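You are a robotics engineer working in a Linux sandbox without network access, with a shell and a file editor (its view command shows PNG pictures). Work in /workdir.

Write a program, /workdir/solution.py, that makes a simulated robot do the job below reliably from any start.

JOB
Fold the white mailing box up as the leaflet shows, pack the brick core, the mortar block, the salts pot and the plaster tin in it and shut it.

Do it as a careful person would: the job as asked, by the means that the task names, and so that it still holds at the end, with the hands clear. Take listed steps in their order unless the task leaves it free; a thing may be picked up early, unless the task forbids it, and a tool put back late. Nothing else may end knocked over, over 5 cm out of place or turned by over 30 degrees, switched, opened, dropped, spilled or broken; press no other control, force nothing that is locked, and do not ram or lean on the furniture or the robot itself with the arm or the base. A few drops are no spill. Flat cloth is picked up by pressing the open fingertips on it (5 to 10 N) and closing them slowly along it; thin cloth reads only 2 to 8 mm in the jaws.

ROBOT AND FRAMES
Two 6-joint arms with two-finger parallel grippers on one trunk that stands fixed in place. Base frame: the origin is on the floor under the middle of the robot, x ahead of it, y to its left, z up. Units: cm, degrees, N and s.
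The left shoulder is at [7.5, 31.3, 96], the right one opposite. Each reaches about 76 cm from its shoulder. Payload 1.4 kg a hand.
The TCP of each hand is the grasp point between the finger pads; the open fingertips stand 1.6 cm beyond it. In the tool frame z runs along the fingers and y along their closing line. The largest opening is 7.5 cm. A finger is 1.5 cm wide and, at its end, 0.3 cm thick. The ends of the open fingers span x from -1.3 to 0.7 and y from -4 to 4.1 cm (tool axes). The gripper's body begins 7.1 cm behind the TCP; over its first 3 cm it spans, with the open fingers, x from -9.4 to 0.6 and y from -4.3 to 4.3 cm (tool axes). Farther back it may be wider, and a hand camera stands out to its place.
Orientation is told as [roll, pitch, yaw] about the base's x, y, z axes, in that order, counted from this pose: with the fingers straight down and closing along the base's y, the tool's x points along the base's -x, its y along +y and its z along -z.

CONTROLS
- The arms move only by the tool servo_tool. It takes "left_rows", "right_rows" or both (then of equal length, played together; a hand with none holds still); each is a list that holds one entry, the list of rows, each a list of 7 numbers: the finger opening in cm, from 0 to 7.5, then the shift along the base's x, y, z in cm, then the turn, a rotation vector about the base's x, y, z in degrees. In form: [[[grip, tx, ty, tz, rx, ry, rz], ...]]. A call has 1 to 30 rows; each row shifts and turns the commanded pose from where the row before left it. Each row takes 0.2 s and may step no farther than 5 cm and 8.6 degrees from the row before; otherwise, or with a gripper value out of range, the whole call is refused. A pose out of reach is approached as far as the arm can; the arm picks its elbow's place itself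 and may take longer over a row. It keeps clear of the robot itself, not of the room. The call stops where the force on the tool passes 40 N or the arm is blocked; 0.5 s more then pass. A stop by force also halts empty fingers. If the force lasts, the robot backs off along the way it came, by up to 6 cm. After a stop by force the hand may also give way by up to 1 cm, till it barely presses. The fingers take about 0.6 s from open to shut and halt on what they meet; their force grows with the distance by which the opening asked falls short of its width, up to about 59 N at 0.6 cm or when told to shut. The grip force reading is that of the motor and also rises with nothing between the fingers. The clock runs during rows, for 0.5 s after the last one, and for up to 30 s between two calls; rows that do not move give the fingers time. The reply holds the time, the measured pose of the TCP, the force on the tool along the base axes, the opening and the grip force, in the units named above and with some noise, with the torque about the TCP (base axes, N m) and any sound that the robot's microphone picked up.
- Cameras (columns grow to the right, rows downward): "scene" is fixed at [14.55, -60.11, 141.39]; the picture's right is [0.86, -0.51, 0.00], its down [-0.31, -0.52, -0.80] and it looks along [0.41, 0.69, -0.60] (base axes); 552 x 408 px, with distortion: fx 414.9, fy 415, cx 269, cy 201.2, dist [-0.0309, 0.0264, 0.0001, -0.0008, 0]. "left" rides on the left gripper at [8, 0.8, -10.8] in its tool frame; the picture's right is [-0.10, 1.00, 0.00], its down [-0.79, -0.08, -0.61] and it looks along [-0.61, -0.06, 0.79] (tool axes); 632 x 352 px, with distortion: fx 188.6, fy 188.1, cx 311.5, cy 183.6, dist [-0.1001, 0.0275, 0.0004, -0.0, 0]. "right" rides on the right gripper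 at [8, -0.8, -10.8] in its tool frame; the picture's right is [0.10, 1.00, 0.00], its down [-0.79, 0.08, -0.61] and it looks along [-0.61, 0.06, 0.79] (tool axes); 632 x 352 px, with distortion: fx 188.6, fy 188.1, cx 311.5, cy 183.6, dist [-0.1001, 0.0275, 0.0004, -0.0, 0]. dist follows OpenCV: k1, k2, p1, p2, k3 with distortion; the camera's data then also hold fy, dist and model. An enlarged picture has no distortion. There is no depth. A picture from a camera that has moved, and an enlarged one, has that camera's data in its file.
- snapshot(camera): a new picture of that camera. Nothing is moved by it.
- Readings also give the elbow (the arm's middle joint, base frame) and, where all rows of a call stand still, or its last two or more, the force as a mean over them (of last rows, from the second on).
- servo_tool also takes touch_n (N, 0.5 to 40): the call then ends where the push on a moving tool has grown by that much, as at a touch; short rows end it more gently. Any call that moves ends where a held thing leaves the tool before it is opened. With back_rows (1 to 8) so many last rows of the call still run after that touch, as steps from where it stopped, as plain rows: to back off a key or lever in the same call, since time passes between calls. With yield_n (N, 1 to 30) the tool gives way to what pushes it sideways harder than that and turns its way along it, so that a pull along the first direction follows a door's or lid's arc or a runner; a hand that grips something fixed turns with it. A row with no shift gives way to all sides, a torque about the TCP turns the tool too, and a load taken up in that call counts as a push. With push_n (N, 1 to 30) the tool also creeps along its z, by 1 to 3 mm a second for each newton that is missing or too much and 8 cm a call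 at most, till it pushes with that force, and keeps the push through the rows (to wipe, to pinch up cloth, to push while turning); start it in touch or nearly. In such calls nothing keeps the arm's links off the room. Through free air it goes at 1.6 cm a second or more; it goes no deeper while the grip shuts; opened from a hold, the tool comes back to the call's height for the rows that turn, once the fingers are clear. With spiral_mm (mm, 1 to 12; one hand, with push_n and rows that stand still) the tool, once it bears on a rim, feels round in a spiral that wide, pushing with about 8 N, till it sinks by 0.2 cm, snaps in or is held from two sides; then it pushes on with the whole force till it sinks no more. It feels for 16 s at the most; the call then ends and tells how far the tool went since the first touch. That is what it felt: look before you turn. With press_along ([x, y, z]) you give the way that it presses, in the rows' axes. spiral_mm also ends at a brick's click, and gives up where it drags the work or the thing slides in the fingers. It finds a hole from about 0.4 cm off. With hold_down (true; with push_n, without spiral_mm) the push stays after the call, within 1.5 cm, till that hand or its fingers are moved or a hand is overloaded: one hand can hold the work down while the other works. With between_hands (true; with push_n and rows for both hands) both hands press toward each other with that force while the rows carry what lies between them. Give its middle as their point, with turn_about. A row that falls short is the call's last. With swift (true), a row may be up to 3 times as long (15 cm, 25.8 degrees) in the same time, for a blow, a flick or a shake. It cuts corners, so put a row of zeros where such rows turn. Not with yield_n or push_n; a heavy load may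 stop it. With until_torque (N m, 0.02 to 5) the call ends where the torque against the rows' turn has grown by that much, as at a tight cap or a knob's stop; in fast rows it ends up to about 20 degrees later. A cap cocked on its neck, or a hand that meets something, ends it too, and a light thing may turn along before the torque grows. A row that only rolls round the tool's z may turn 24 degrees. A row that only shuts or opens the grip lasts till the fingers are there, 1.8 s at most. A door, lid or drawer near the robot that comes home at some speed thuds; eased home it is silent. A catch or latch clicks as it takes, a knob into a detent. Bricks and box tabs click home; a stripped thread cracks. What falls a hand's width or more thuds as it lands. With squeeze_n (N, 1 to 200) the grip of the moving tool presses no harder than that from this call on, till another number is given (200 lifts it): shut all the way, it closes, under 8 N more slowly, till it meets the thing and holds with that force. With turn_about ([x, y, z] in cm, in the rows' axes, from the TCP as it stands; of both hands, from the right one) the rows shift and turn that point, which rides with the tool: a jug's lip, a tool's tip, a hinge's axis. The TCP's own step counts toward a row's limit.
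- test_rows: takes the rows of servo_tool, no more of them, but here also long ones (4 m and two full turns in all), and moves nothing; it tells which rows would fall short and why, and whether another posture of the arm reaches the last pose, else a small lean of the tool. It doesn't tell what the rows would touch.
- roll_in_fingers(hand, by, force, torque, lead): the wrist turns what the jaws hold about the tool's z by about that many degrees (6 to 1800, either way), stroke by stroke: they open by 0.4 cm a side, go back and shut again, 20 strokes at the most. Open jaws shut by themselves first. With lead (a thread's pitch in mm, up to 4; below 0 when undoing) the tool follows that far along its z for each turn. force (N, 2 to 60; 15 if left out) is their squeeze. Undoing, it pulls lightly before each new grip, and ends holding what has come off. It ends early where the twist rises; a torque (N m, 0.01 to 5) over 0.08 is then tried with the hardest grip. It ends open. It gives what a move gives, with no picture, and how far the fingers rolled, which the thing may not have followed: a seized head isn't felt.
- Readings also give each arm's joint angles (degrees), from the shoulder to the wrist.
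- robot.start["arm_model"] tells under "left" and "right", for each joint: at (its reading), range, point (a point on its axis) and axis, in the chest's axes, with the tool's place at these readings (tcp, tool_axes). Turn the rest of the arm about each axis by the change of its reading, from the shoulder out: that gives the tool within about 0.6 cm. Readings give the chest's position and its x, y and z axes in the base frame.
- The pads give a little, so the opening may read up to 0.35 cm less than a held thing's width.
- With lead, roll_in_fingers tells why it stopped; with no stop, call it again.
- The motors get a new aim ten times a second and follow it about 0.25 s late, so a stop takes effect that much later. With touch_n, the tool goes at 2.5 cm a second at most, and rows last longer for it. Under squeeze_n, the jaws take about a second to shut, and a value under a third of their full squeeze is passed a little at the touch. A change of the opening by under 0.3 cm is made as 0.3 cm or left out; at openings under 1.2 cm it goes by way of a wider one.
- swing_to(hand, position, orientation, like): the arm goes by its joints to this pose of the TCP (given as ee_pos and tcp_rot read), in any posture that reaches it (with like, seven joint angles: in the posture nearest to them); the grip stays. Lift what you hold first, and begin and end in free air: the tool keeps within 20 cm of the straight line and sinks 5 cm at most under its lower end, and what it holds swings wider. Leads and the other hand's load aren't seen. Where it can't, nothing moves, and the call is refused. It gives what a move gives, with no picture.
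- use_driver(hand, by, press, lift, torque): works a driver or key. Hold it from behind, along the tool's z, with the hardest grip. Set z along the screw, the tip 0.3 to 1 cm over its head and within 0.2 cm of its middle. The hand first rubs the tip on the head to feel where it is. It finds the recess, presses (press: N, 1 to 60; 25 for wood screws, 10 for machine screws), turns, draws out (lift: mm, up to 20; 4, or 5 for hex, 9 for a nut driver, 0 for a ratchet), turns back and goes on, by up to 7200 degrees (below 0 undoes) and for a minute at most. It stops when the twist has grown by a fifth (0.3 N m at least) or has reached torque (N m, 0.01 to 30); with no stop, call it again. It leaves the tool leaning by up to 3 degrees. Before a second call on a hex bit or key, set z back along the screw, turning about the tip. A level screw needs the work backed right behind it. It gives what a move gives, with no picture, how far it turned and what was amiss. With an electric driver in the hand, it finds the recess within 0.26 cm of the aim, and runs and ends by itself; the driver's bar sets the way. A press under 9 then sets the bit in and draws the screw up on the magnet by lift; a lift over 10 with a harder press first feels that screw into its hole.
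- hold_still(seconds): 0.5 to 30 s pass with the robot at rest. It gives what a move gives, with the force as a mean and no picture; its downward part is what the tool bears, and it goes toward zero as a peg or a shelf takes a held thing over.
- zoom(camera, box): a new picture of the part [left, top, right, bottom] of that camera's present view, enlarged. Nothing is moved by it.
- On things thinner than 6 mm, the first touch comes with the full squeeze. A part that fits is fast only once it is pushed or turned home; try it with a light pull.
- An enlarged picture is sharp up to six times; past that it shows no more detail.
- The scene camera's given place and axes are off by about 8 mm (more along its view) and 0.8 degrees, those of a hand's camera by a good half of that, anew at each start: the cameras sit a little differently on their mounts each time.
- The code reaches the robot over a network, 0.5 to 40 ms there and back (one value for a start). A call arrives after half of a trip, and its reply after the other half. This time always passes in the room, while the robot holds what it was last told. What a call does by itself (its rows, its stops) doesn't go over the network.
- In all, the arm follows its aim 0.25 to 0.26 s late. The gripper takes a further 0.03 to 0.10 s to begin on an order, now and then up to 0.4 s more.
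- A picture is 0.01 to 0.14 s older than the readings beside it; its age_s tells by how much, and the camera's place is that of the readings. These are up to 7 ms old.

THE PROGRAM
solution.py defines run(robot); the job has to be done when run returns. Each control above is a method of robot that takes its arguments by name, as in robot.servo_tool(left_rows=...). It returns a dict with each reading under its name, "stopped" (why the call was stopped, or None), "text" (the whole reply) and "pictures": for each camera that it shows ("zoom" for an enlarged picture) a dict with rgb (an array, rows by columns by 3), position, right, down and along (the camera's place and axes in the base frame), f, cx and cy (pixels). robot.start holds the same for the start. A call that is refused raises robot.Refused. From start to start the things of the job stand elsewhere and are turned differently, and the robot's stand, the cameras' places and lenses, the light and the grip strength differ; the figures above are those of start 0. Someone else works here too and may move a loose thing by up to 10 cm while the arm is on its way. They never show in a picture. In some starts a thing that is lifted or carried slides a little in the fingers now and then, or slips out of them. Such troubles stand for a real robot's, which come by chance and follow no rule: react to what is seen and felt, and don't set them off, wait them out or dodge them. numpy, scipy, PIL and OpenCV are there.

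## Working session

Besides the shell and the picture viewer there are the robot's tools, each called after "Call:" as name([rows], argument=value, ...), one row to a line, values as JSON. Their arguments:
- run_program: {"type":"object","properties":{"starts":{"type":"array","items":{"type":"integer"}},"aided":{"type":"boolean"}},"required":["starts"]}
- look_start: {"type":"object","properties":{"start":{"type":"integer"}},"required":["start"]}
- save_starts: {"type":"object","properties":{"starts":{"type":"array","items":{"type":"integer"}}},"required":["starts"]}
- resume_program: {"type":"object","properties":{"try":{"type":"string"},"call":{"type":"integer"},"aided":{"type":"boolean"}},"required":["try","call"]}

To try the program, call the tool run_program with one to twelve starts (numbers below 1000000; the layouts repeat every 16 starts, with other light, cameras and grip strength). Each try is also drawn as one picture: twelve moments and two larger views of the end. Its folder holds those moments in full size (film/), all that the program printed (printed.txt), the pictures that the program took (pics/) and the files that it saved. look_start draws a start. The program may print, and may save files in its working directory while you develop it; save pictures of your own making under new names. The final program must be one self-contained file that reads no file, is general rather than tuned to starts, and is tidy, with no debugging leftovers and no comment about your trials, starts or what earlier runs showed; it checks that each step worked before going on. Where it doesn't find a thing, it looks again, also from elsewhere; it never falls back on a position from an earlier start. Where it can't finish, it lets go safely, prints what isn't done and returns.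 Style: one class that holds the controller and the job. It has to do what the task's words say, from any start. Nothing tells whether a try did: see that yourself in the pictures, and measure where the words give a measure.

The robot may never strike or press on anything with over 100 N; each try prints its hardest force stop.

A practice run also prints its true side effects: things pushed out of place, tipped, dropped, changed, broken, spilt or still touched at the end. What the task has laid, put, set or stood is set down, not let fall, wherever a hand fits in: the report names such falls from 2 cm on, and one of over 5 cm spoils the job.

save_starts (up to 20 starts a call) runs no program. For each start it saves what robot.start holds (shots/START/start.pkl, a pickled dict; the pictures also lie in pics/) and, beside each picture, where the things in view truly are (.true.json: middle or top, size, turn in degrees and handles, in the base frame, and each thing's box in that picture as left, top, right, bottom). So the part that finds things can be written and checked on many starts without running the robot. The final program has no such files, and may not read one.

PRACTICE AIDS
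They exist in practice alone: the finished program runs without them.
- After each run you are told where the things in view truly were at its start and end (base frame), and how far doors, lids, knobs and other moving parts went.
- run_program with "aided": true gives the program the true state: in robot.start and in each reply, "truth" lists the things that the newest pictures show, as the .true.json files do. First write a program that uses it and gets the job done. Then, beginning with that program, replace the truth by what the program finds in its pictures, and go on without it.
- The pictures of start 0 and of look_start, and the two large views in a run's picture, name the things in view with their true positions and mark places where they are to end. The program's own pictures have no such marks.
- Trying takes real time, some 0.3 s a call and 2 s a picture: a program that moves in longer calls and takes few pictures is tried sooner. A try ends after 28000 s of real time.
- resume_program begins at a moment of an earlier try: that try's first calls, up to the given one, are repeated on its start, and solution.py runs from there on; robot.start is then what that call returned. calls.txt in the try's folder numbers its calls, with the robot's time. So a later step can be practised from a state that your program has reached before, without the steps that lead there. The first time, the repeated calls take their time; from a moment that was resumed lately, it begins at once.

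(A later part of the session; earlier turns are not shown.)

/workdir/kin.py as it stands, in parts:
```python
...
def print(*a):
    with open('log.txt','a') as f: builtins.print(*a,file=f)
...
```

View /tmp/pre079.png

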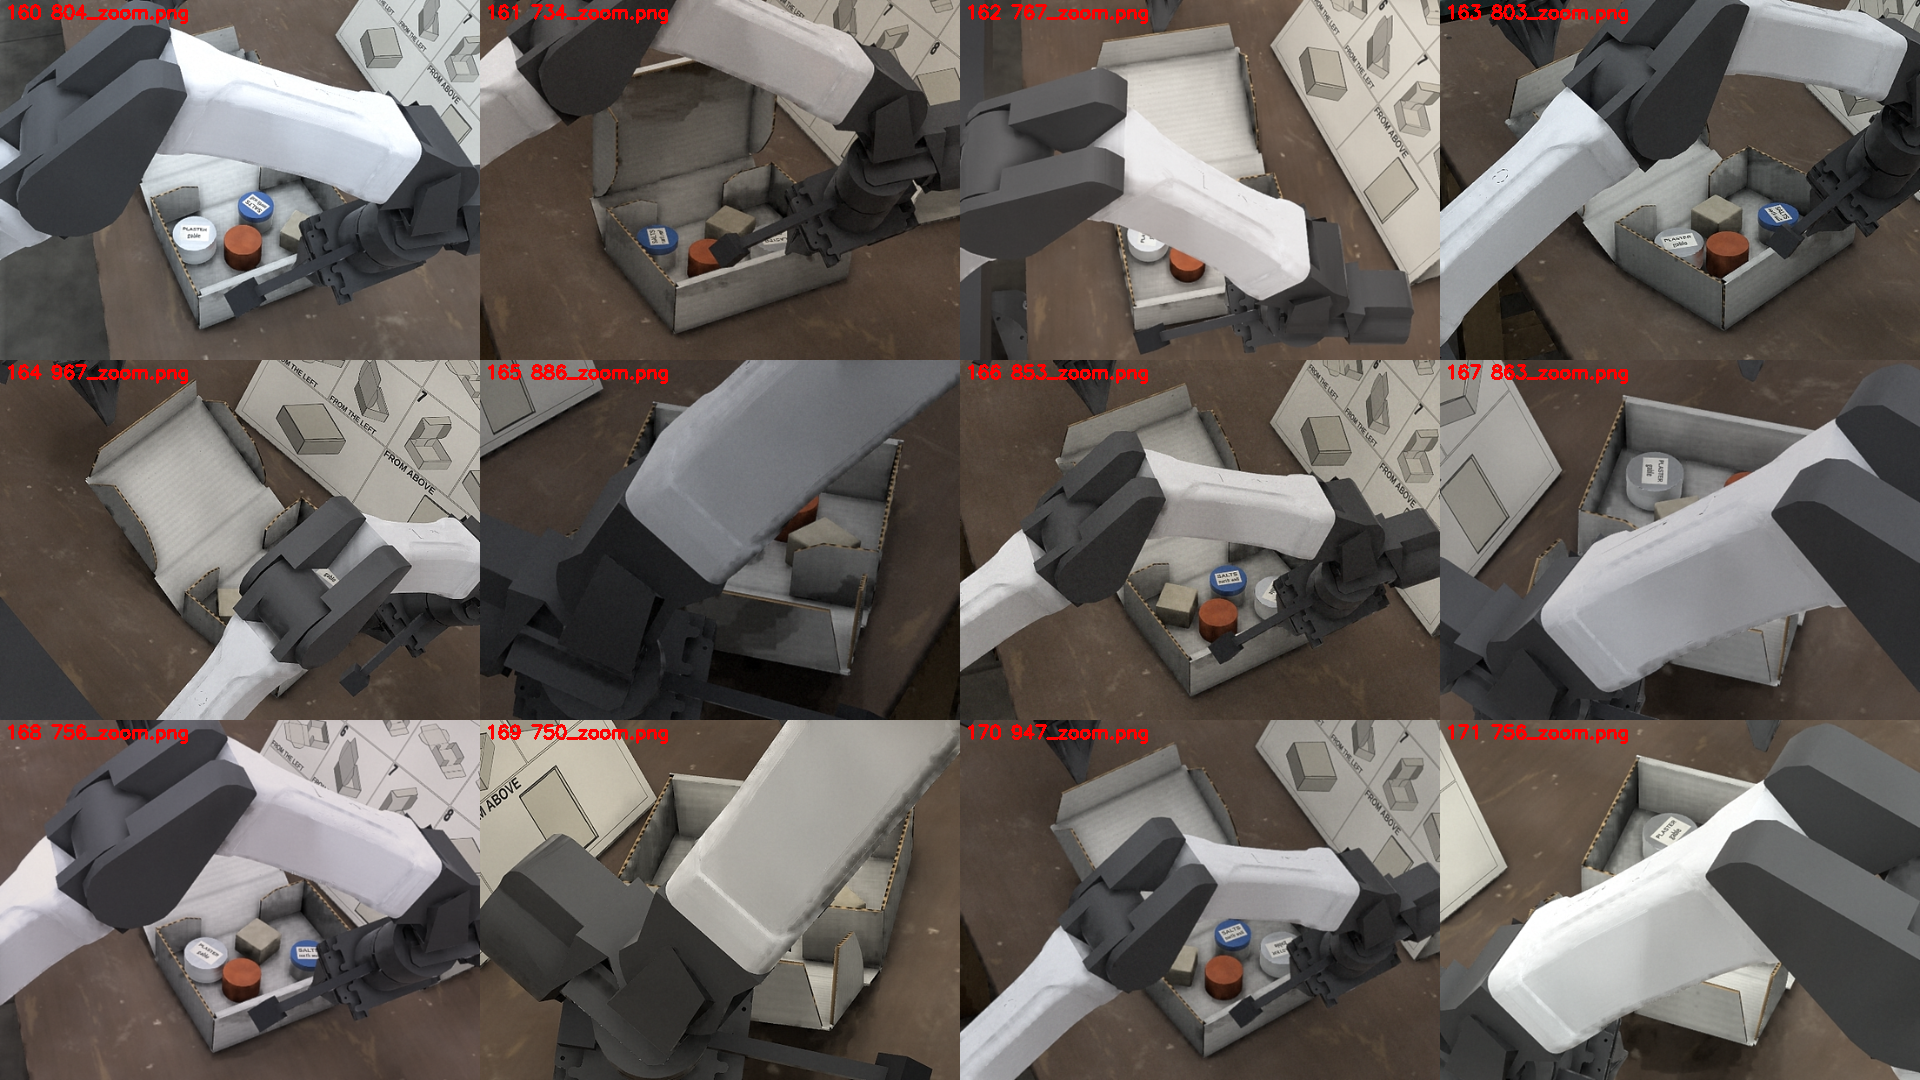

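```bash
cd /workdir; cat > /tmp/m.py <<'E'
import glob,cv2,numpy as np,sys
rows=[]
for s in (162,164,165,167,169,171):
    d=f'runs/079_start{s}'
    key=lambda p:int(p.split('/')[-1].split('_')[0])
    z=sorted(glob.glob(d+'/pics/*_zoom.png'),key=key)
    n=key(z[-3])
    ps=[z[-5],z[-4],f'{d}/pics/{n+1}_left.png',f'{d}/pics/{n+2}_right.png']
    ims=[]
    for p in ps:
        im=cv2.imread(p)
        if im is None: im=np.zeros((10,10,3),np.uint8)
        im=cv2.resize(im,(400,300) if 'zoom' in p else (538,300)); cv2.putText(im,str(s)+' '+p.split('/')[-1],(5,18),0,0.6,(0,0,255),2); ims.append(im)
    rows.append(np.hstack(ims))
cv2.imwrite('/tmp/pre079b.png',np.vstack(rows))
E
python3 /tmp/m.py
```

```text
(no output)
```

View /tmp/pre079b.png

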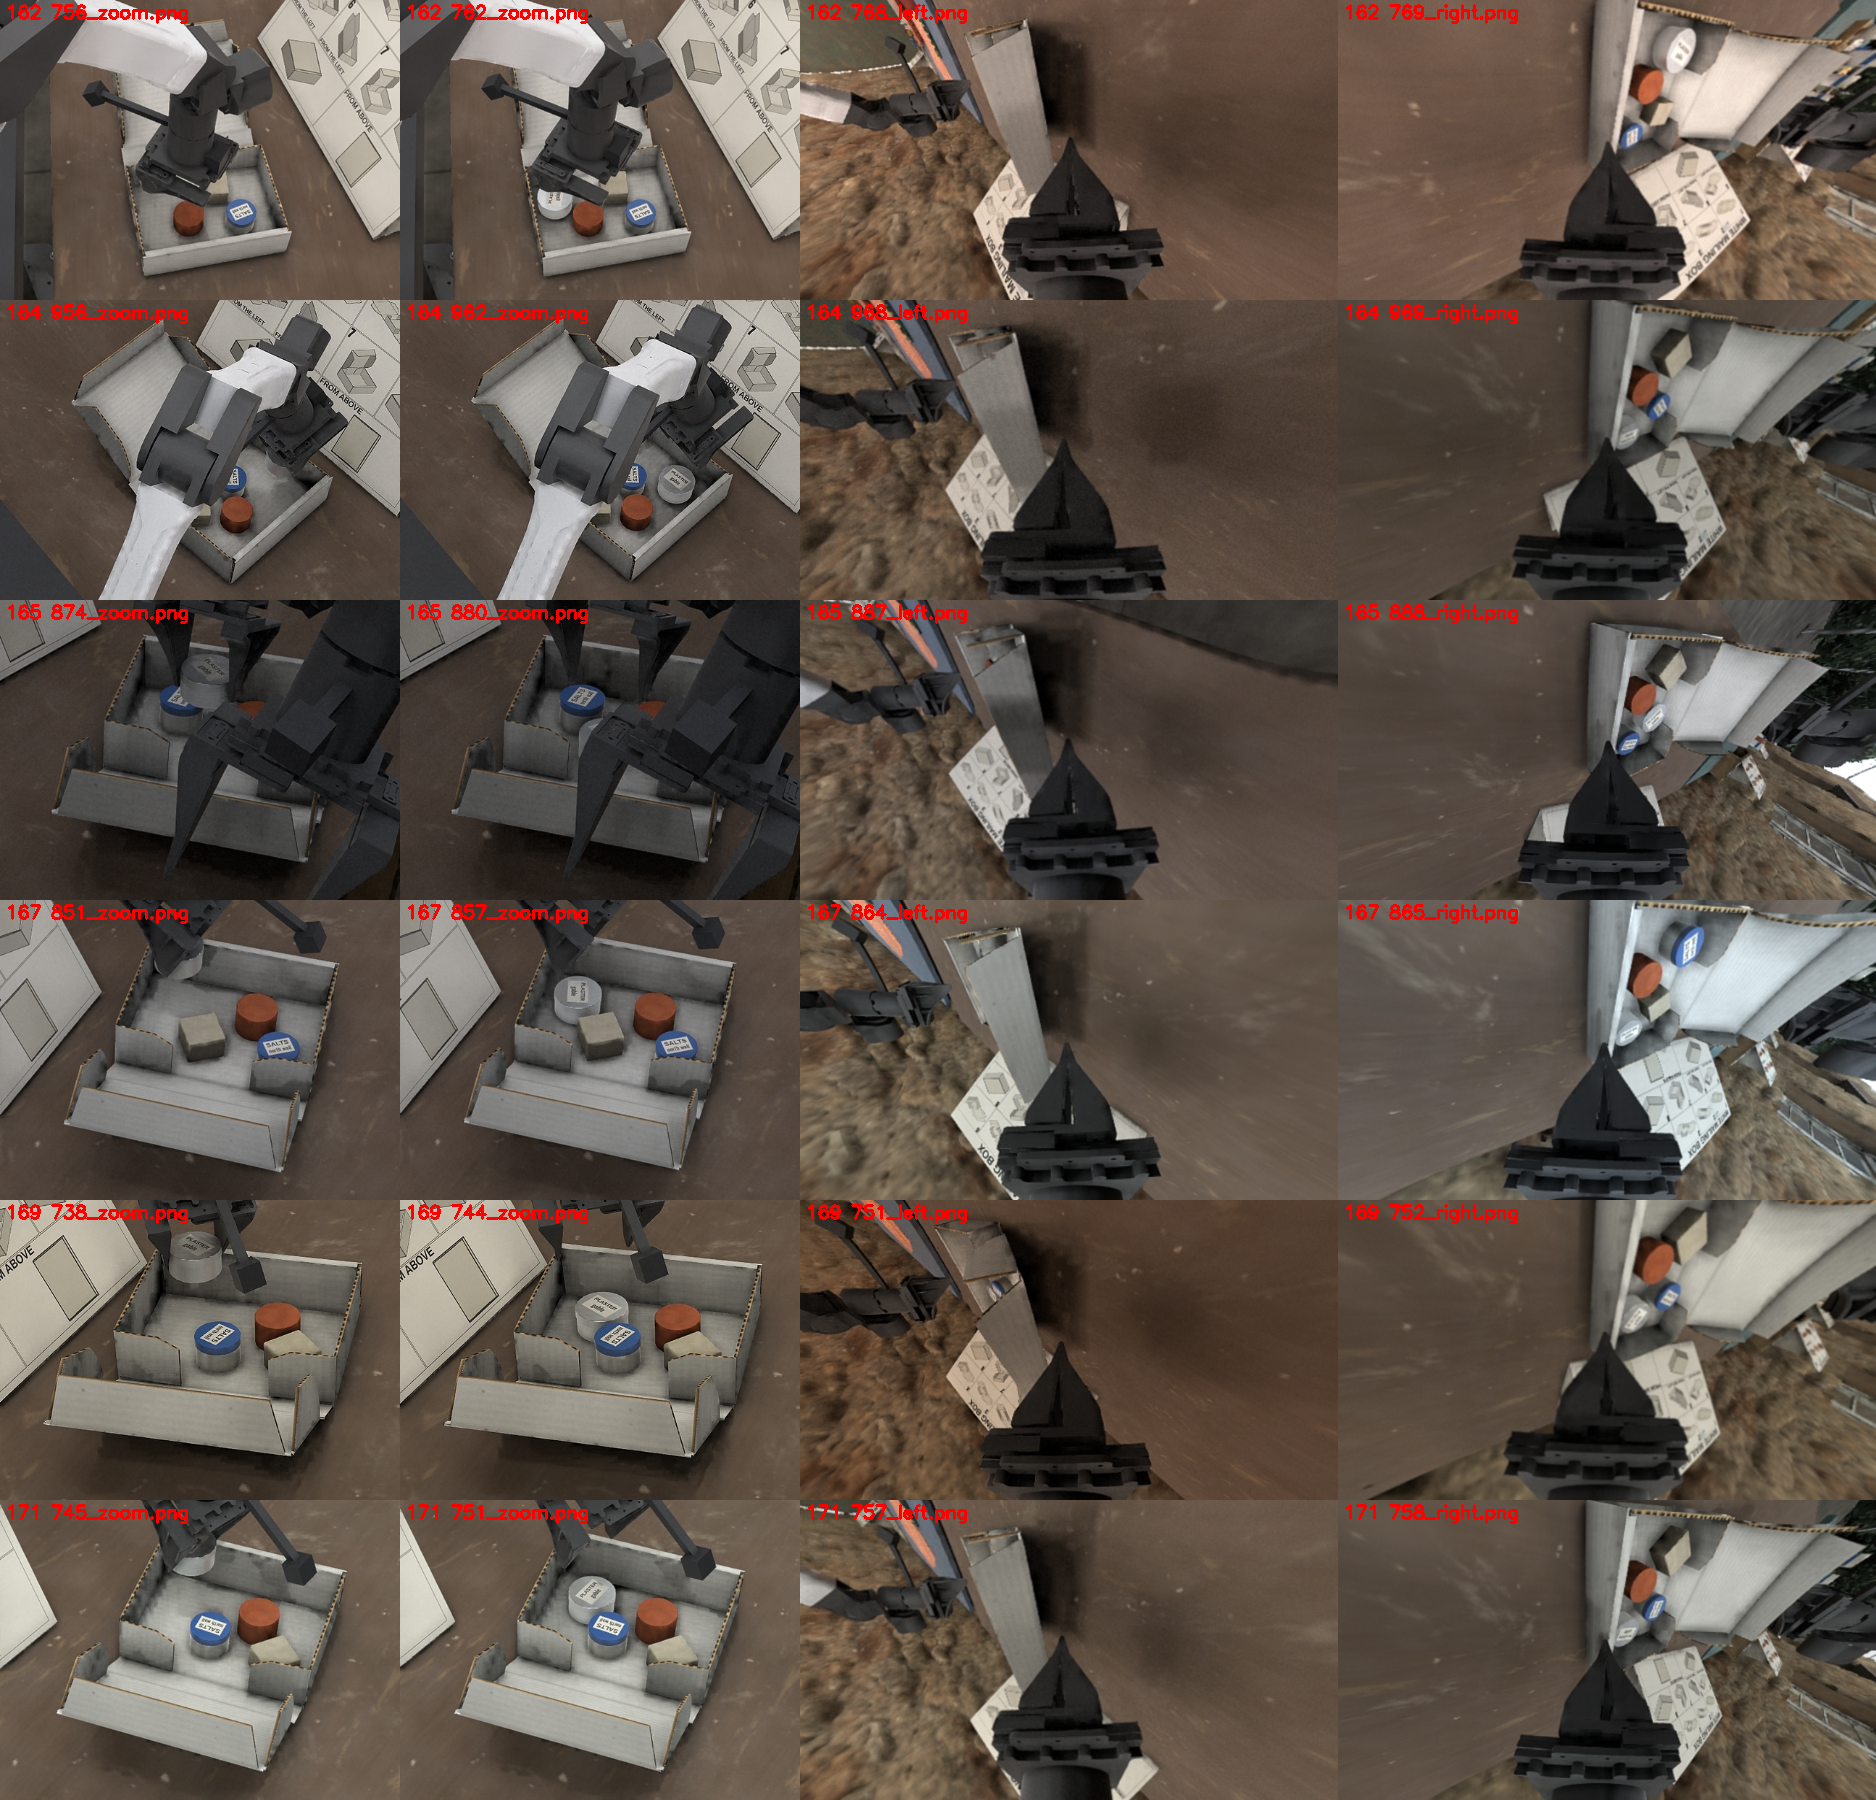

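Call:
run_program(starts=[172,173,174,175], aided=false)

```text
start 172: the program ran to its end; ended at 1398 s after 724 calls; force stops 0; side effects: none; picture: runs/080_start172/film.png
truly, at the start (base frame, cm): white mailing box middle [44.7, -0.7, 74.1], turned 23.0 degrees; brick core middle [41.2, 47.7, 75.4], turned -167.0 degrees; white mailing box inside top [44.7, -0.5, 74.3], turned 23.0 degrees; mortar block middle [61.8, 45.7, 75.4], turned 29.0 degrees; salts pot middle [58.8, -26.3, 75.5], turned 160.0 degrees; plaster tin middle [33.2, -27.1, 75.3], turned -158.0 degrees; white mailing box left side middle [32.8, -5.7, 74.1], turned to 0.0 degrees (shut 90.0, open 0.0); white mailing box left front ear middle [36.8, -15.1, 74.1], turned to -0.0 degrees (shut 90.0, open 0.0); white mailing box left back ear middle [28.9, 3.8, 74.1], turned to 0.0 degrees (shut 90.0, open 0.0); white mailing box left lid wing middle [25.9, 13.8, 74.1], turned to 0.0 degrees (shut 90.0, open 0.0); white mailing box lid middle [36.9, 18.1, 74.1], turned to 0.0 degrees (shut 90.0, open 0.0); white mailing box front wall middle [48.8, -10.3, 74.1], turned to -0.0 degrees (shut 90.0, open 0.0); white mailing box lid flap middle [33.2, 26.8, 74.1], turned to 0.0 degrees (shut 90.0, open 0.0); white mailing box wall top middle [50.0, -13.1, 74.1], turned to -0.0 degrees (shut 90.0, open 0.0); white mailing box back wall middle [40.7, 9.0, 74.1], turned to -0.0 degrees (shut 90.0, open 0.0); white mailing box inner wall middle [51.1, -15.9, 74.1], turned to -0.0 degrees (shut 90.0, open 0.0)
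truly, at the end (base frame, cm): white mailing box left front ear middle [42.3, -19.9, 76.9], turned to 89.6 degrees (shut 90.0, open 0.0); white mailing box left side middle [38.1, -13.2, 76.9], turned to 89.8 degrees (shut 90.0, open 0.0); white mailing box wall top middle [49.4, -18.7, 79.7], turned to 88.1 degrees (shut 90.0, open 0.0); white mailing box left lid wing middle [38.6, -12.6, 77.2], turned to 93.2 degrees (shut 90.0, open 0.0); white mailing box front wall middle [49.5, -19.0, 76.9], turned to 89.5 degrees (shut 90.0, open 0.0); white mailing box inner wall middle [49.3, -18.3, 77.0], turned to 91.1 degrees (shut 90.0, open 0.0); white mailing box lid flap middle [49.3, -17.8, 76.7], turned to 85.0 degrees (shut 90.0, open 0.0); white mailing box lid middle [48.0, -10.7, 79.3], turned to 94.8 degrees (shut 90.0, open 0.0); white mailing box right front ear middle [56.5, -17.4, 76.9], turned to 89.6 degrees (shut 90.0, open 0.0)
truly, parts that move: white mailing box left side turns from 90 (shut) to 0 (open) degrees: 0 at the start, 0 to 156.1 on the way, 89.8 at the end; white mailing box left front ear turns from 90 (shut) to 0 (open) degrees: -0 at the start, -62.9 to 148.8 on the way, 89.6 at the end; white mailing box left back ear turns from 90 (shut) to 0 (open) degrees: 0 at the start, -62.9 to 149.5 on the way, 89.5 at the end; white mailing box left lid wing turns from 90 (shut) to 0 (open) degrees: 0 at the start, 0 to 157.2 on the way, 93.2 at the end; white mailing box lid turns from 90 (shut) to 0 (open) degrees: 0 at the start, -1.7 to 94.8 on the way, 94.8 at the end; white mailing box front wall turns from 90 (shut) to 0 (open) degrees: -0 at the start, -2.6 to 90.5 on the way, 89.5 at the end; white mailing box lid flap turns from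 90 (shut) to 0 (open) degrees: 0 at the start, -17 to 112.2 on the way, 85 at the end; white mailing box wall top turns from 90 (shut) to 0 (open) degrees: -0 at the start, -0.2 to 98.2 on the way, 88.1 at the end

start 173: the program ran to its end; ended at 1958 s after 1019 calls; force stops 0; side effects: none; picture: runs/080_start173/film.png
truly, at the start (base frame, cm): white mailing box middle [39.9, 9.0, 74.1], turned -14.0 degrees; brick core middle [25.4, 35.9, 75.4], turned -158.0 degrees; white mailing box inside top [40.0, 9.2, 74.3], turned -14.0 degrees; mortar block middle [45.1, 43.5, 75.4], turned -88.0 degrees; salts pot middle [50.9, -18.4, 75.5], turned -113.0 degrees; plaster tin middle [32.3, -19.5, 75.3], turned 115.0 degrees; white mailing box inner wall middle [35.8, -7.0, 74.2], turned to -0.0 degrees (shut 90.0, open 0.0); white mailing box wall top middle [36.6, -4.1, 74.2], turned to -0.0 degrees (shut 90.0, open 0.0); white mailing box front wall middle [37.3, -1.1, 74.2], turned to 0.0 degrees (shut 90.0, open 0.0); white mailing box left front ear middle [24.9, 2.3, 74.2], turned to 0.0 degrees (shut 90.0, open 0.0); white mailing box left back ear middle [30.0, 22.1, 74.1], turned to 0.0 degrees (shut 90.0, open 0.0); white mailing box left lid wing middle [33.6, 31.9, 74.1], turned to 0.0 degrees (shut 90.0, open 0.0); white mailing box right front ear middle [49.9, -4.1, 74.1], turned to -0.0 degrees (shut 90.0, open 0.0); white mailing box left side middle [27.4, 12.2, 74.1], turned to 0.0 degrees (shut 90.0, open 0.0); white mailing box back wall middle [42.5, 19.1, 74.1], turned to -0.0 degrees (shut 90.0, open 0.0); white mailing box lid middle [45.0, 28.7, 74.1], turned to 0.0 degrees (shut 90.0, open 0.0)
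truly, at the end (base frame, cm): white mailing box middle [50.3, -4.9, 74.1], turned 13.0 degrees
truly, parts that move: white mailing box inner wall turns from 90 (shut) to 0 (open) degrees: -0 at the start, -0 to 111.6 on the way, 94.6 at the end; white mailing box wall top turns from 90 (shut) to 0 (open) degrees: -0 at the start, -0.2 to 97.5 on the way, 84.6 at the end; white mailing box front wall turns from 90 (shut) to 0 (open) degrees: 0 at the start, -1.8 to 90.5 on the way, 89.5 at the end; white mailing box left front ear turns from 90 (shut) to 0 (open) degrees: 0 at the start, -70.1 to 148.6 on the way, 89.6 at the end; white mailing box left back ear turns from 90 (shut) to 0 (open) degrees: 0 at the start, -70 to 148.8 on the way, 89.5 at the end; white mailing box left lid wing turns from 90 (shut) to 0 (open) degrees: 0 at the start, 0 to 151.2 on the way, 90 at the end; white mailing box right front ear turns from 90 (shut) to 0 (open) degrees: -0 at the start, -75.3 to 148.8 on the way, 89.6 at the end; white mailing box left side turns from 90 (shut) to 0 (open) degrees: 0 at the start, 0 to 158.4 on the way, 90.1 at the end

start 174: the program ran to its end; ended at 1725 s after 890 calls; force stops 0; side effects: none; picture: runs/080_start174/film.png
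truly, at the start (base frame, cm): white mailing box middle [49.7, -4.2, 74.1], turned 22.0 degrees; brick core middle [44.8, 38.7, 75.4], turned 161.0 degrees; white mailing box inside top [49.6, -4.1, 74.3], turned 22.0 degrees; mortar block middle [35.7, 45.1, 75.4], turned 121.0 degrees; salts pot middle [47.5, -33.6, 75.5], turned -178.0 degrees; plaster tin middle [57.2, -36.7, 75.3], turned 135.0 degrees; white mailing box left lid wing middle [31.0, 10.5, 74.1], turned to 0.0 degrees (shut 90.0, open 0.0); white mailing box left side middle [37.7, -9.1, 74.1], turned to 0.0 degrees (shut 90.0, open 0.0); white mailing box lid middle [42.0, 14.6, 74.1], turned to 0.0 degrees (shut 90.0, open 0.0); white mailing box left front ear middle [41.6, -18.6, 74.1], turned to -0.0 degrees (shut 90.0, open 0.0); white mailing box lid flap middle [38.5, 23.4, 74.1], turned to 0.0 degrees (shut 90.0, open 0.0); white mailing box left back ear middle [33.9, 0.4, 74.1], turned to 0.0 degrees (shut 90.0, open 0.0); white mailing box back wall middle [45.8, 5.4, 74.1], turned to -0.0 degrees (shut 90.0, open 0.0); white mailing box front wall middle [53.6, -13.9, 74.1], turned to -0.0 degrees (shut 90.0, open 0.0); white mailing box right lid wing middle [52.8, 19.3, 74.1], turned to 0.0 degrees (shut 90.0, open 0.0); white mailing box wall top middle [54.8, -16.8, 74.1], turned to -0.0 degrees (shut 90.0, open 0.0)
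truly, at the end (base frame, cm): white mailing box middle [49.9, -11.5, 74.1], turned 12.0 degrees; white mailing box left front ear middle [44.4, -20.1, 76.9], turned to 89.6 degrees (shut 90.0, open 0.0); white mailing box left side middle [40.0, -13.5, 76.9], turned to 90.3 degrees (shut 90.0, open 0.0); white mailing box left lid wing middle [40.5, -13.0, 77.2], turned to 93.6 degrees (shut 90.0, open 0.0); white mailing box wall top middle [51.4, -18.7, 79.7], turned to 83.7 degrees (shut 90.0, open 0.0); white mailing box front wall middle [51.5, -19.0, 76.9], turned to 89.5 degrees (shut 90.0, open 0.0); white mailing box inner wall middle [51.3, -18.3, 77.0], turned to 95.5 degrees (shut 90.0, open 0.0); white mailing box lid flap middle [51.3, -17.9, 76.7], turned to 85.0 degrees (shut 90.0, open 0.0); white mailing box lid middle [49.8, -10.8, 79.3], turned to 94.8 degrees (shut 90.0, open 0.0); white mailing box right front ear middle [58.5, -17.2, 76.9], turned to 89.6 degrees (shut 90.0, open 0.0)
truly, parts that move: white mailing box left lid wing turns from 90 (shut) to 0 (open) degrees: 0 at the start, 0 to 157.1 on the way, 93.6 at the end; white mailing box left side turns from 90 (shut) to 0 (open) degrees: 0 at the start, 0 to 159.8 on the way, 90.3 at the end; white mailing box lid turns from 90 (shut) to 0 (open) degrees: 0 at the start, -1.5 to 94.8 on the way, 94.8 at the end; white mailing box left front ear turns from 90 (shut) to 0 (open) degrees: -0 at the start, -74.4 to 149 on the way, 89.6 at the end; white mailing box lid flap turns from 90 (shut) to 0 (open) degrees: 0 at the start, -18.8 to 113 on the way, 85 at the end; white mailing box left back ear turns from 90 (shut) to 0 (open) degrees: 0 at the start, -74.6 to 148.5 on the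 way, 89.5 at the end; white mailing box back wall turns from 90 (shut) to 0 (open) degrees: -0 at the start, -2 to 90.5 on the way, 87.9 at the end; white mailing box front wall turns from 90 (shut) to 0 (open) degrees: -0 at the start, -1.1 to 90.9 on the way, 89.5 at the end

start 175: the program ran to its end; ended at 1449 s after 796 calls; force stops 0; side effects: none; picture: runs/080_start175/film.png
truly, at the start (base frame, cm): white mailing box middle [43.5, -9.1, 74.1], turned 31.0 degrees; brick core middle [47.5, 28.5, 75.4], turned 34.0 degrees; white mailing box inside top [43.4, -9.0, 74.3], turned 31.0 degrees; mortar block middle [30.1, 30.8, 75.4], turned 28.0 degrees; salts pot middle [37.7, -31.9, 75.5], turned 67.0 degrees; plaster tin middle [51.7, -36.9, 75.3], turned 79.0 degrees; white mailing box lid middle [33.1, 8.3, 74.1], turned to -0.0 degrees (shut 90.0, open 0.0); white mailing box left front ear middle [37.7, -24.5, 74.1], turned to -0.0 degrees (shut 90.0, open 0.0); white mailing box left side middle [32.4, -15.7, 74.1], turned to 0.0 degrees (shut 90.0, open 0.0); white mailing box lid flap middle [28.2, 16.4, 74.1], turned to 0.0 degrees (shut 90.0, open 0.0); white mailing box back wall middle [38.1, -0.2, 74.1], turned to -0.0 degrees (shut 90.0, open 0.0); white mailing box left lid wing middle [22.8, 2.6, 74.1], turned to 0.0 degrees (shut 90.0, open 0.0); white mailing box right lid wing middle [43.0, 14.7, 74.1], turned to 0.0 degrees (shut 90.0, open 0.0); white mailing box left back ear middle [27.2, -6.9, 74.1], turned to 0.0 degrees (shut 90.0, open 0.0); white mailing box right back ear middle [49.3, 6.3, 74.1], turned to 0.0 degrees (shut 90.0, open 0.0); white mailing box front wall middle [48.8, -18.1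, 74.1], turned to -0.0 degrees (shut 90.0, open 0.0)
truly, at the end (base frame, cm): white mailing box middle [47.5, -15.5, 74.1], turned 5.0 degrees; brick core middle [44.8, -16.6, 75.7], turned 72.0 degrees; white mailing box inside top [47.5, -15.3, 74.3], turned 5.0 degrees; mortar block middle [41.4, -12.3, 75.7], turned -46.0 degrees; salts pot middle [38.9, -27.6, 76.2], turned 80.0 degrees; plaster tin middle [51.7, -36.9, 75.3], turned 79.0 degrees; white mailing box lid flap middle [45.5, 9.1, 86.2], turned to 65.8 degrees (shut 90.0, open 0.0); white mailing box left lid wing middle [36.5, 1.7, 82.4], turned to 94.4 degrees (shut 90.0, open 0.0); white mailing box lid middle [46.0, 3.2, 80.4], turned to -0.5 degrees (shut 90.0, open 0.0)
truly, parts that move: white mailing box lid turns from 90 (shut) to 0 (open) degrees: -0 at the start, -0.6 to 4.6 on the way, -0.5 at the end; white mailing box left front ear turns from 90 (shut) to 0 (open) degrees: -0 at the start, -52.3 to 148.9 on the way, 89.6 at the end; white mailing box left side turns from 90 (shut) to 0 (open) degrees: 0 at the start, 0 to 153 on the way, 89.2 at the end; white mailing box lid flap turns from 90 (shut) to 0 (open) degrees: 0 at the start, -18.7 to 111.9 on the way, 65.8 at the end; white mailing box back wall turns from 90 (shut) to 0 (open) degrees: -0 at the start, -2.4 to 71.8 on the way, 30 at the end; white mailing box left lid wing turns from 90 (shut) to 0 (open) degrees: 0 at the start, 0 to 157.9 on the way, 94.4 at the end; white mailing box right lid wing turns from 90 (shut) to 0 (open) degrees: 0 at the start, 0 to 156.8 on the way, 93.5 at the end; white mailing box left back ear turns from 90 (shut) to 0 (open) degrees: 0 at the start, -52.3 to 148.6 on the way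, 87.5 at the end
Stopped, since fifteen tries at a step have failed (the last: the salts pot isn't there). Not done: pack (salts pot), pack (plaster tin), shut (lid).
```

```bash
cd /workdir; cmp solution.py final_079.py && echo same; cat runs/080_start175/printed.txt; tail -150 runs/080_start175/calls.txt | cut -c1-160 | head -150
```

```text
same
Stopped, since fifteen tries at a step have failed (the last: the salts pot isn't there). Not done: pack (salts pot), pack (plaster tin), shut (lid).
647 1225.8 s snapshot
648 1230.0 s servo_tool
649 1230.0 s snapshot
650 1233.3 s servo_tool
651 1233.3 s snapshot
652 1235.4 s servo_tool
653 1235.4 s snapshot
654 1238.3 s servo_tool
655 1238.3 s snapshot
656 1238.5 s zoom
657 1238.6 s snapshot
658 1238.7 s snapshot
659 1239.0 s snapshot
660 1241.9 s servo_tool
661 1241.9 s snapshot
662 1246.9 s servo_tool
663 1246.9 s snapshot
664 1249.2 s servo_tool
665 1249.2 s snapshot
666 1254.1 s servo_tool
667 1254.1 s snapshot
668 1258.8 s servo_tool
669 1258.8 s snapshot
670 1264.7 s servo_tool
671 1264.7 s snapshot
672 1265.0 s zoom
673 1265.1 s snapshot
674 1265.2 s snapshot
675 1265.4 s snapshot
676 1267.9 s servo_tool
677 1267.9 s snapshot
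678 1274.2 s servo_tool
679 1274.2 s snapshot
680 1278.9 s servo_tool
681 1278.9 s snapshot
682 1284.1 s servo_tool
683 1284.1 s snapshot
684 1286.1 s servo_tool
685 1286.2 s snapshot
686 1289.0 s servo_tool
687 1289.1 s snapshot
688 1289.3 s zoom
689 1289.4 s snapshot
690 1289.4 s snapshot
691 1289.7 s snapshot
692 1292.6 s servo_tool
693 1292.6 s snapshot
694 1295.3 s servo_tool
695 1295.3 s snapshot
696 1300.6 s servo_tool
697 1300.6 s snapshot
698 1304.8 s servo_tool
699 1304.9 s snapshot
700 1309.7 s servo_tool
701 1309.7 s snapshot
702 1312.2 s servo_tool
703 1312.3 s snapshot
704 1312.5 s zoom
705 1312.6 s snapshot
706 1312.7 s snapshot
707 1313.1 s snapshot
708 1318.0 s servo_tool
709 1318.0 s snapshot
710 1321.3 s servo_tool
711 1321.3 s snapshot
712 1325.6 s servo_tool
713 1325.6 s snapshot
714 1329.2 s servo_tool
715 1329.2 s snapshot
716 1335.1 s servo_tool
717 1335.1 s snapshot
718 1337.2 s servo_tool
719 1337.2 s snapshot
720 1337.4 s zoom
721 1337.5 s snapshot
722 1337.5 s snapshot
723 1337.9 s snapshot
724 1340.3 s servo_tool
725 1340.4 s snapshot
726 1343.0 s servo_tool
727 1343.0 s snapshot
728 1345.4 s servo_tool
729 1345.5 s snapshot
730 1348.7 s servo_tool
731 1348.7 s snapshot
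732 1353.2 s servo_tool
733 1353.2 s snapshot
734 1356.8 s servo_tool
735 1356.9 s snapshot
736 1357.2 s zoom
737 1357.2 s snapshot
738 1357.3 s snapshot
739 1357.6 s snapshot
740 1362.5 s servo_tool
741 1362.5 s snapshot
742 1364.7 s servo_tool
743 1364.8 s snapshot
744 1369.2 s servo_tool
745 1369.2 s snapshot
746 1371.7 s servo_tool
747 1371.7 s snapshot
748 1377.4 s servo_tool
749 1377.4 s snapshot
750 1382.1 s servo_tool
751 1382.1 s snapshot
752 1382.4 s zoom
753 1382.5 s snapshot
754 1382.5 s snapshot
755 1382.8 s snapshot
756 1389.5 s servo_tool
757 1389.5 s snapshot
758 1393.1 s servo_tool
759 1393.2 s snapshot
760 1397.0 s servo_tool
761 1397.0 s snapshot
762 1400.9 s servo_tool
763 1400.9 s snapshot
764 1404.5 s servo_tool
765 1404.5 s snapshot
766 1407.0 s servo_tool
767 1407.0 s snapshot
768 1407.2 s zoom
769 1407.3 s snapshot
770 1407.3 s snapshot
771 1407.6 s snapshot
772 1410.3 s servo_tool
773 1410.3 s snapshot
774 1414.6 s servo_tool
775 1414.6 s snapshot
776 1424.4 s servo_tool
777 1424.4 s snapshot
778 1424.6 s snapshot
779 1424.7 s snapshot
780 1424.8 s zoom
781 1424.9 s snapshot
782 1425.0 s snapshot
783 1425.3 s snapshot
784 1428.1 s servo_tool
785 1428.1 s snapshot
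786 1432.6 s servo_tool
787 1432.6 s snapshot
788 1442.3 s servo_tool
789 1442.4 s snapshot
790 1442.5 s snapshot
791 1442.6 s snapshot
792 1442.7 s zoom
793 1442.7 s snapshot
794 1442.8 s snapshot
795 1445.4 s servo_tool
796 1448.6 s servo_tool
```

View /workdir/runs/080_start175/film.png

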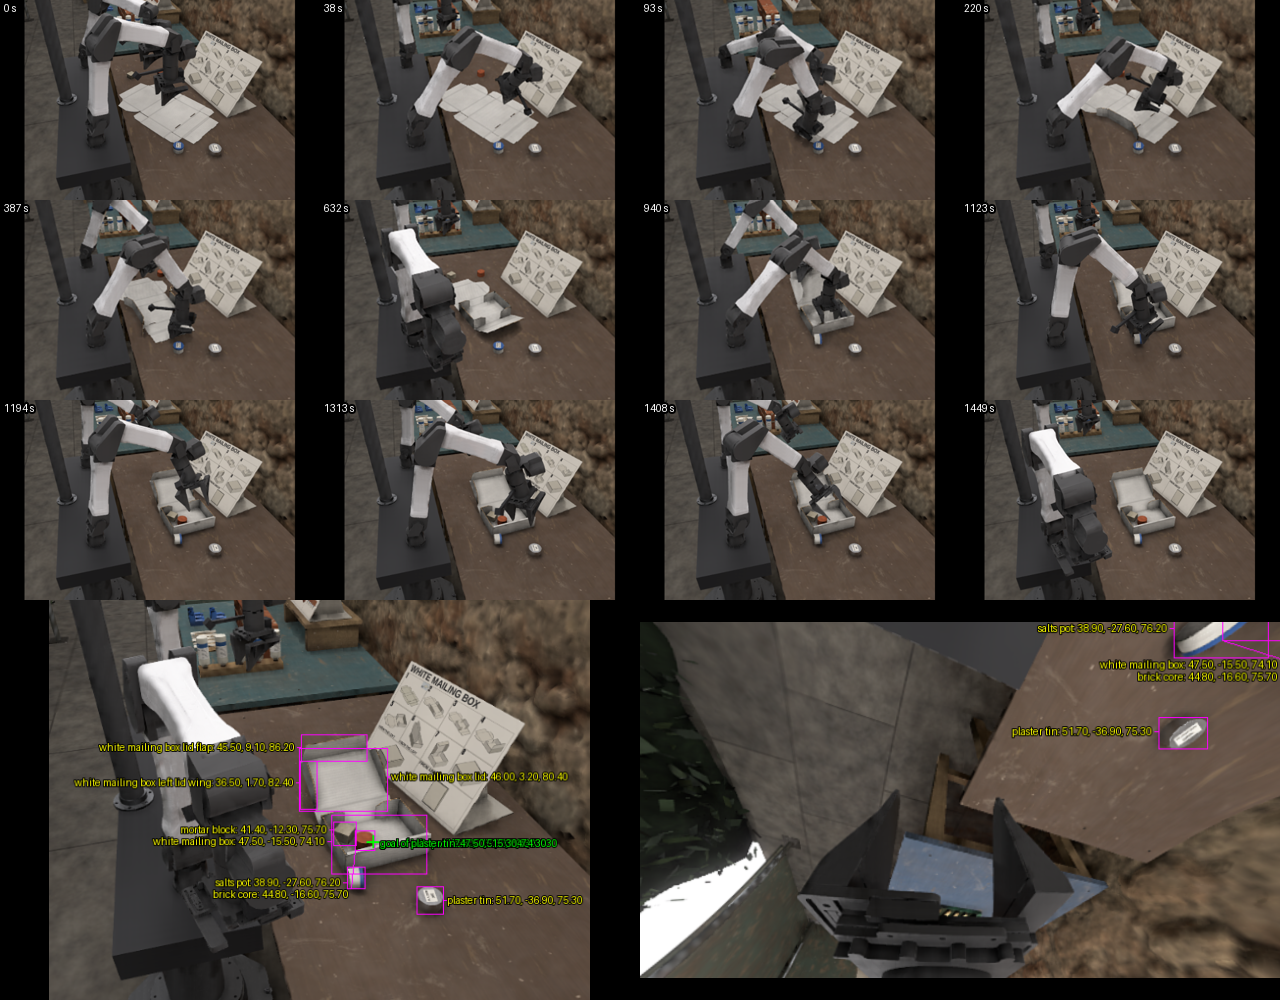

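```bash
cd /workdir; cat > /tmp/m.py <<'E'
import glob,cv2,numpy as np
key=lambda p:int(p.split('/')[-1].split('_')[0])
def tile(p,t,w,h):
    im=cv2.imread(p)
    if im is None: im=np.zeros((10,10,3),np.uint8)
    im=cv2.resize(im,(w,h)); cv2.putText(im,t+' '+p.split('/')[-1],(5,18),0,0.6,(0,0,255),2); return im
rows=[]
for s in (172,173,174):
    d=f'runs/080_start{s}'
    print(s,repr(open(d+'/printed.txt').read()))
    z=sorted(glob.glob(d+'/pics/*_zoom.png'),key=key); n=key(z[-3])
    rows.append(np.hstack([tile(z[-4],str(s),440,330),tile(f'{d}/pics/{n+2}_right.png',str(s),592,330),tile(z[-1],str(s),440,330),tile(sorted(glob.glob(d+'/film/11_*'))[0],str(s),440,330)]))
cv2.imwrite('/tmp/chk080.png',np.vstack(rows))
d='runs/080_start175'
calls=[l.split() for l in open(d+'/calls.txt') if l.split() and l.split()[0].isdigit()]
T={int(c[0]):float(c[1]) for c in calls}
z=[p for p in sorted(glob.glob(d+'/pics/*_zoom.png'),key=key) if 620<=T.get(key(p),0)<=960]
print([(key(p),T[key(p)]) for p in z])
z=[z[i] for i in np.unique(np.linspace(0,len(z)-1,12).round().astype(int))]
ims=[tile(p,'%.0fs'%T[key(p)],480,360) for p in z]
while len(ims)%4: ims.append(np.zeros((360,480,3),np.uint8))
cv2.imwrite('/tmp/tip175.png',np.vstack([np.hstack(ims[i:i+4]) for i in range(0,len(ims),4)]))
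E
python3 /tmp/m.py
```

```text
172 ''
173 ''
174 ''
[(337, 646.2), (342, 650.9), (363, 693.1), (373, 702.8), (397, 739.8), (405, 751.6), (439, 814.2), (445, 822.5), (465, 892.8), (470, 898.4), (478, 907.6), (498, 938.6)]
```

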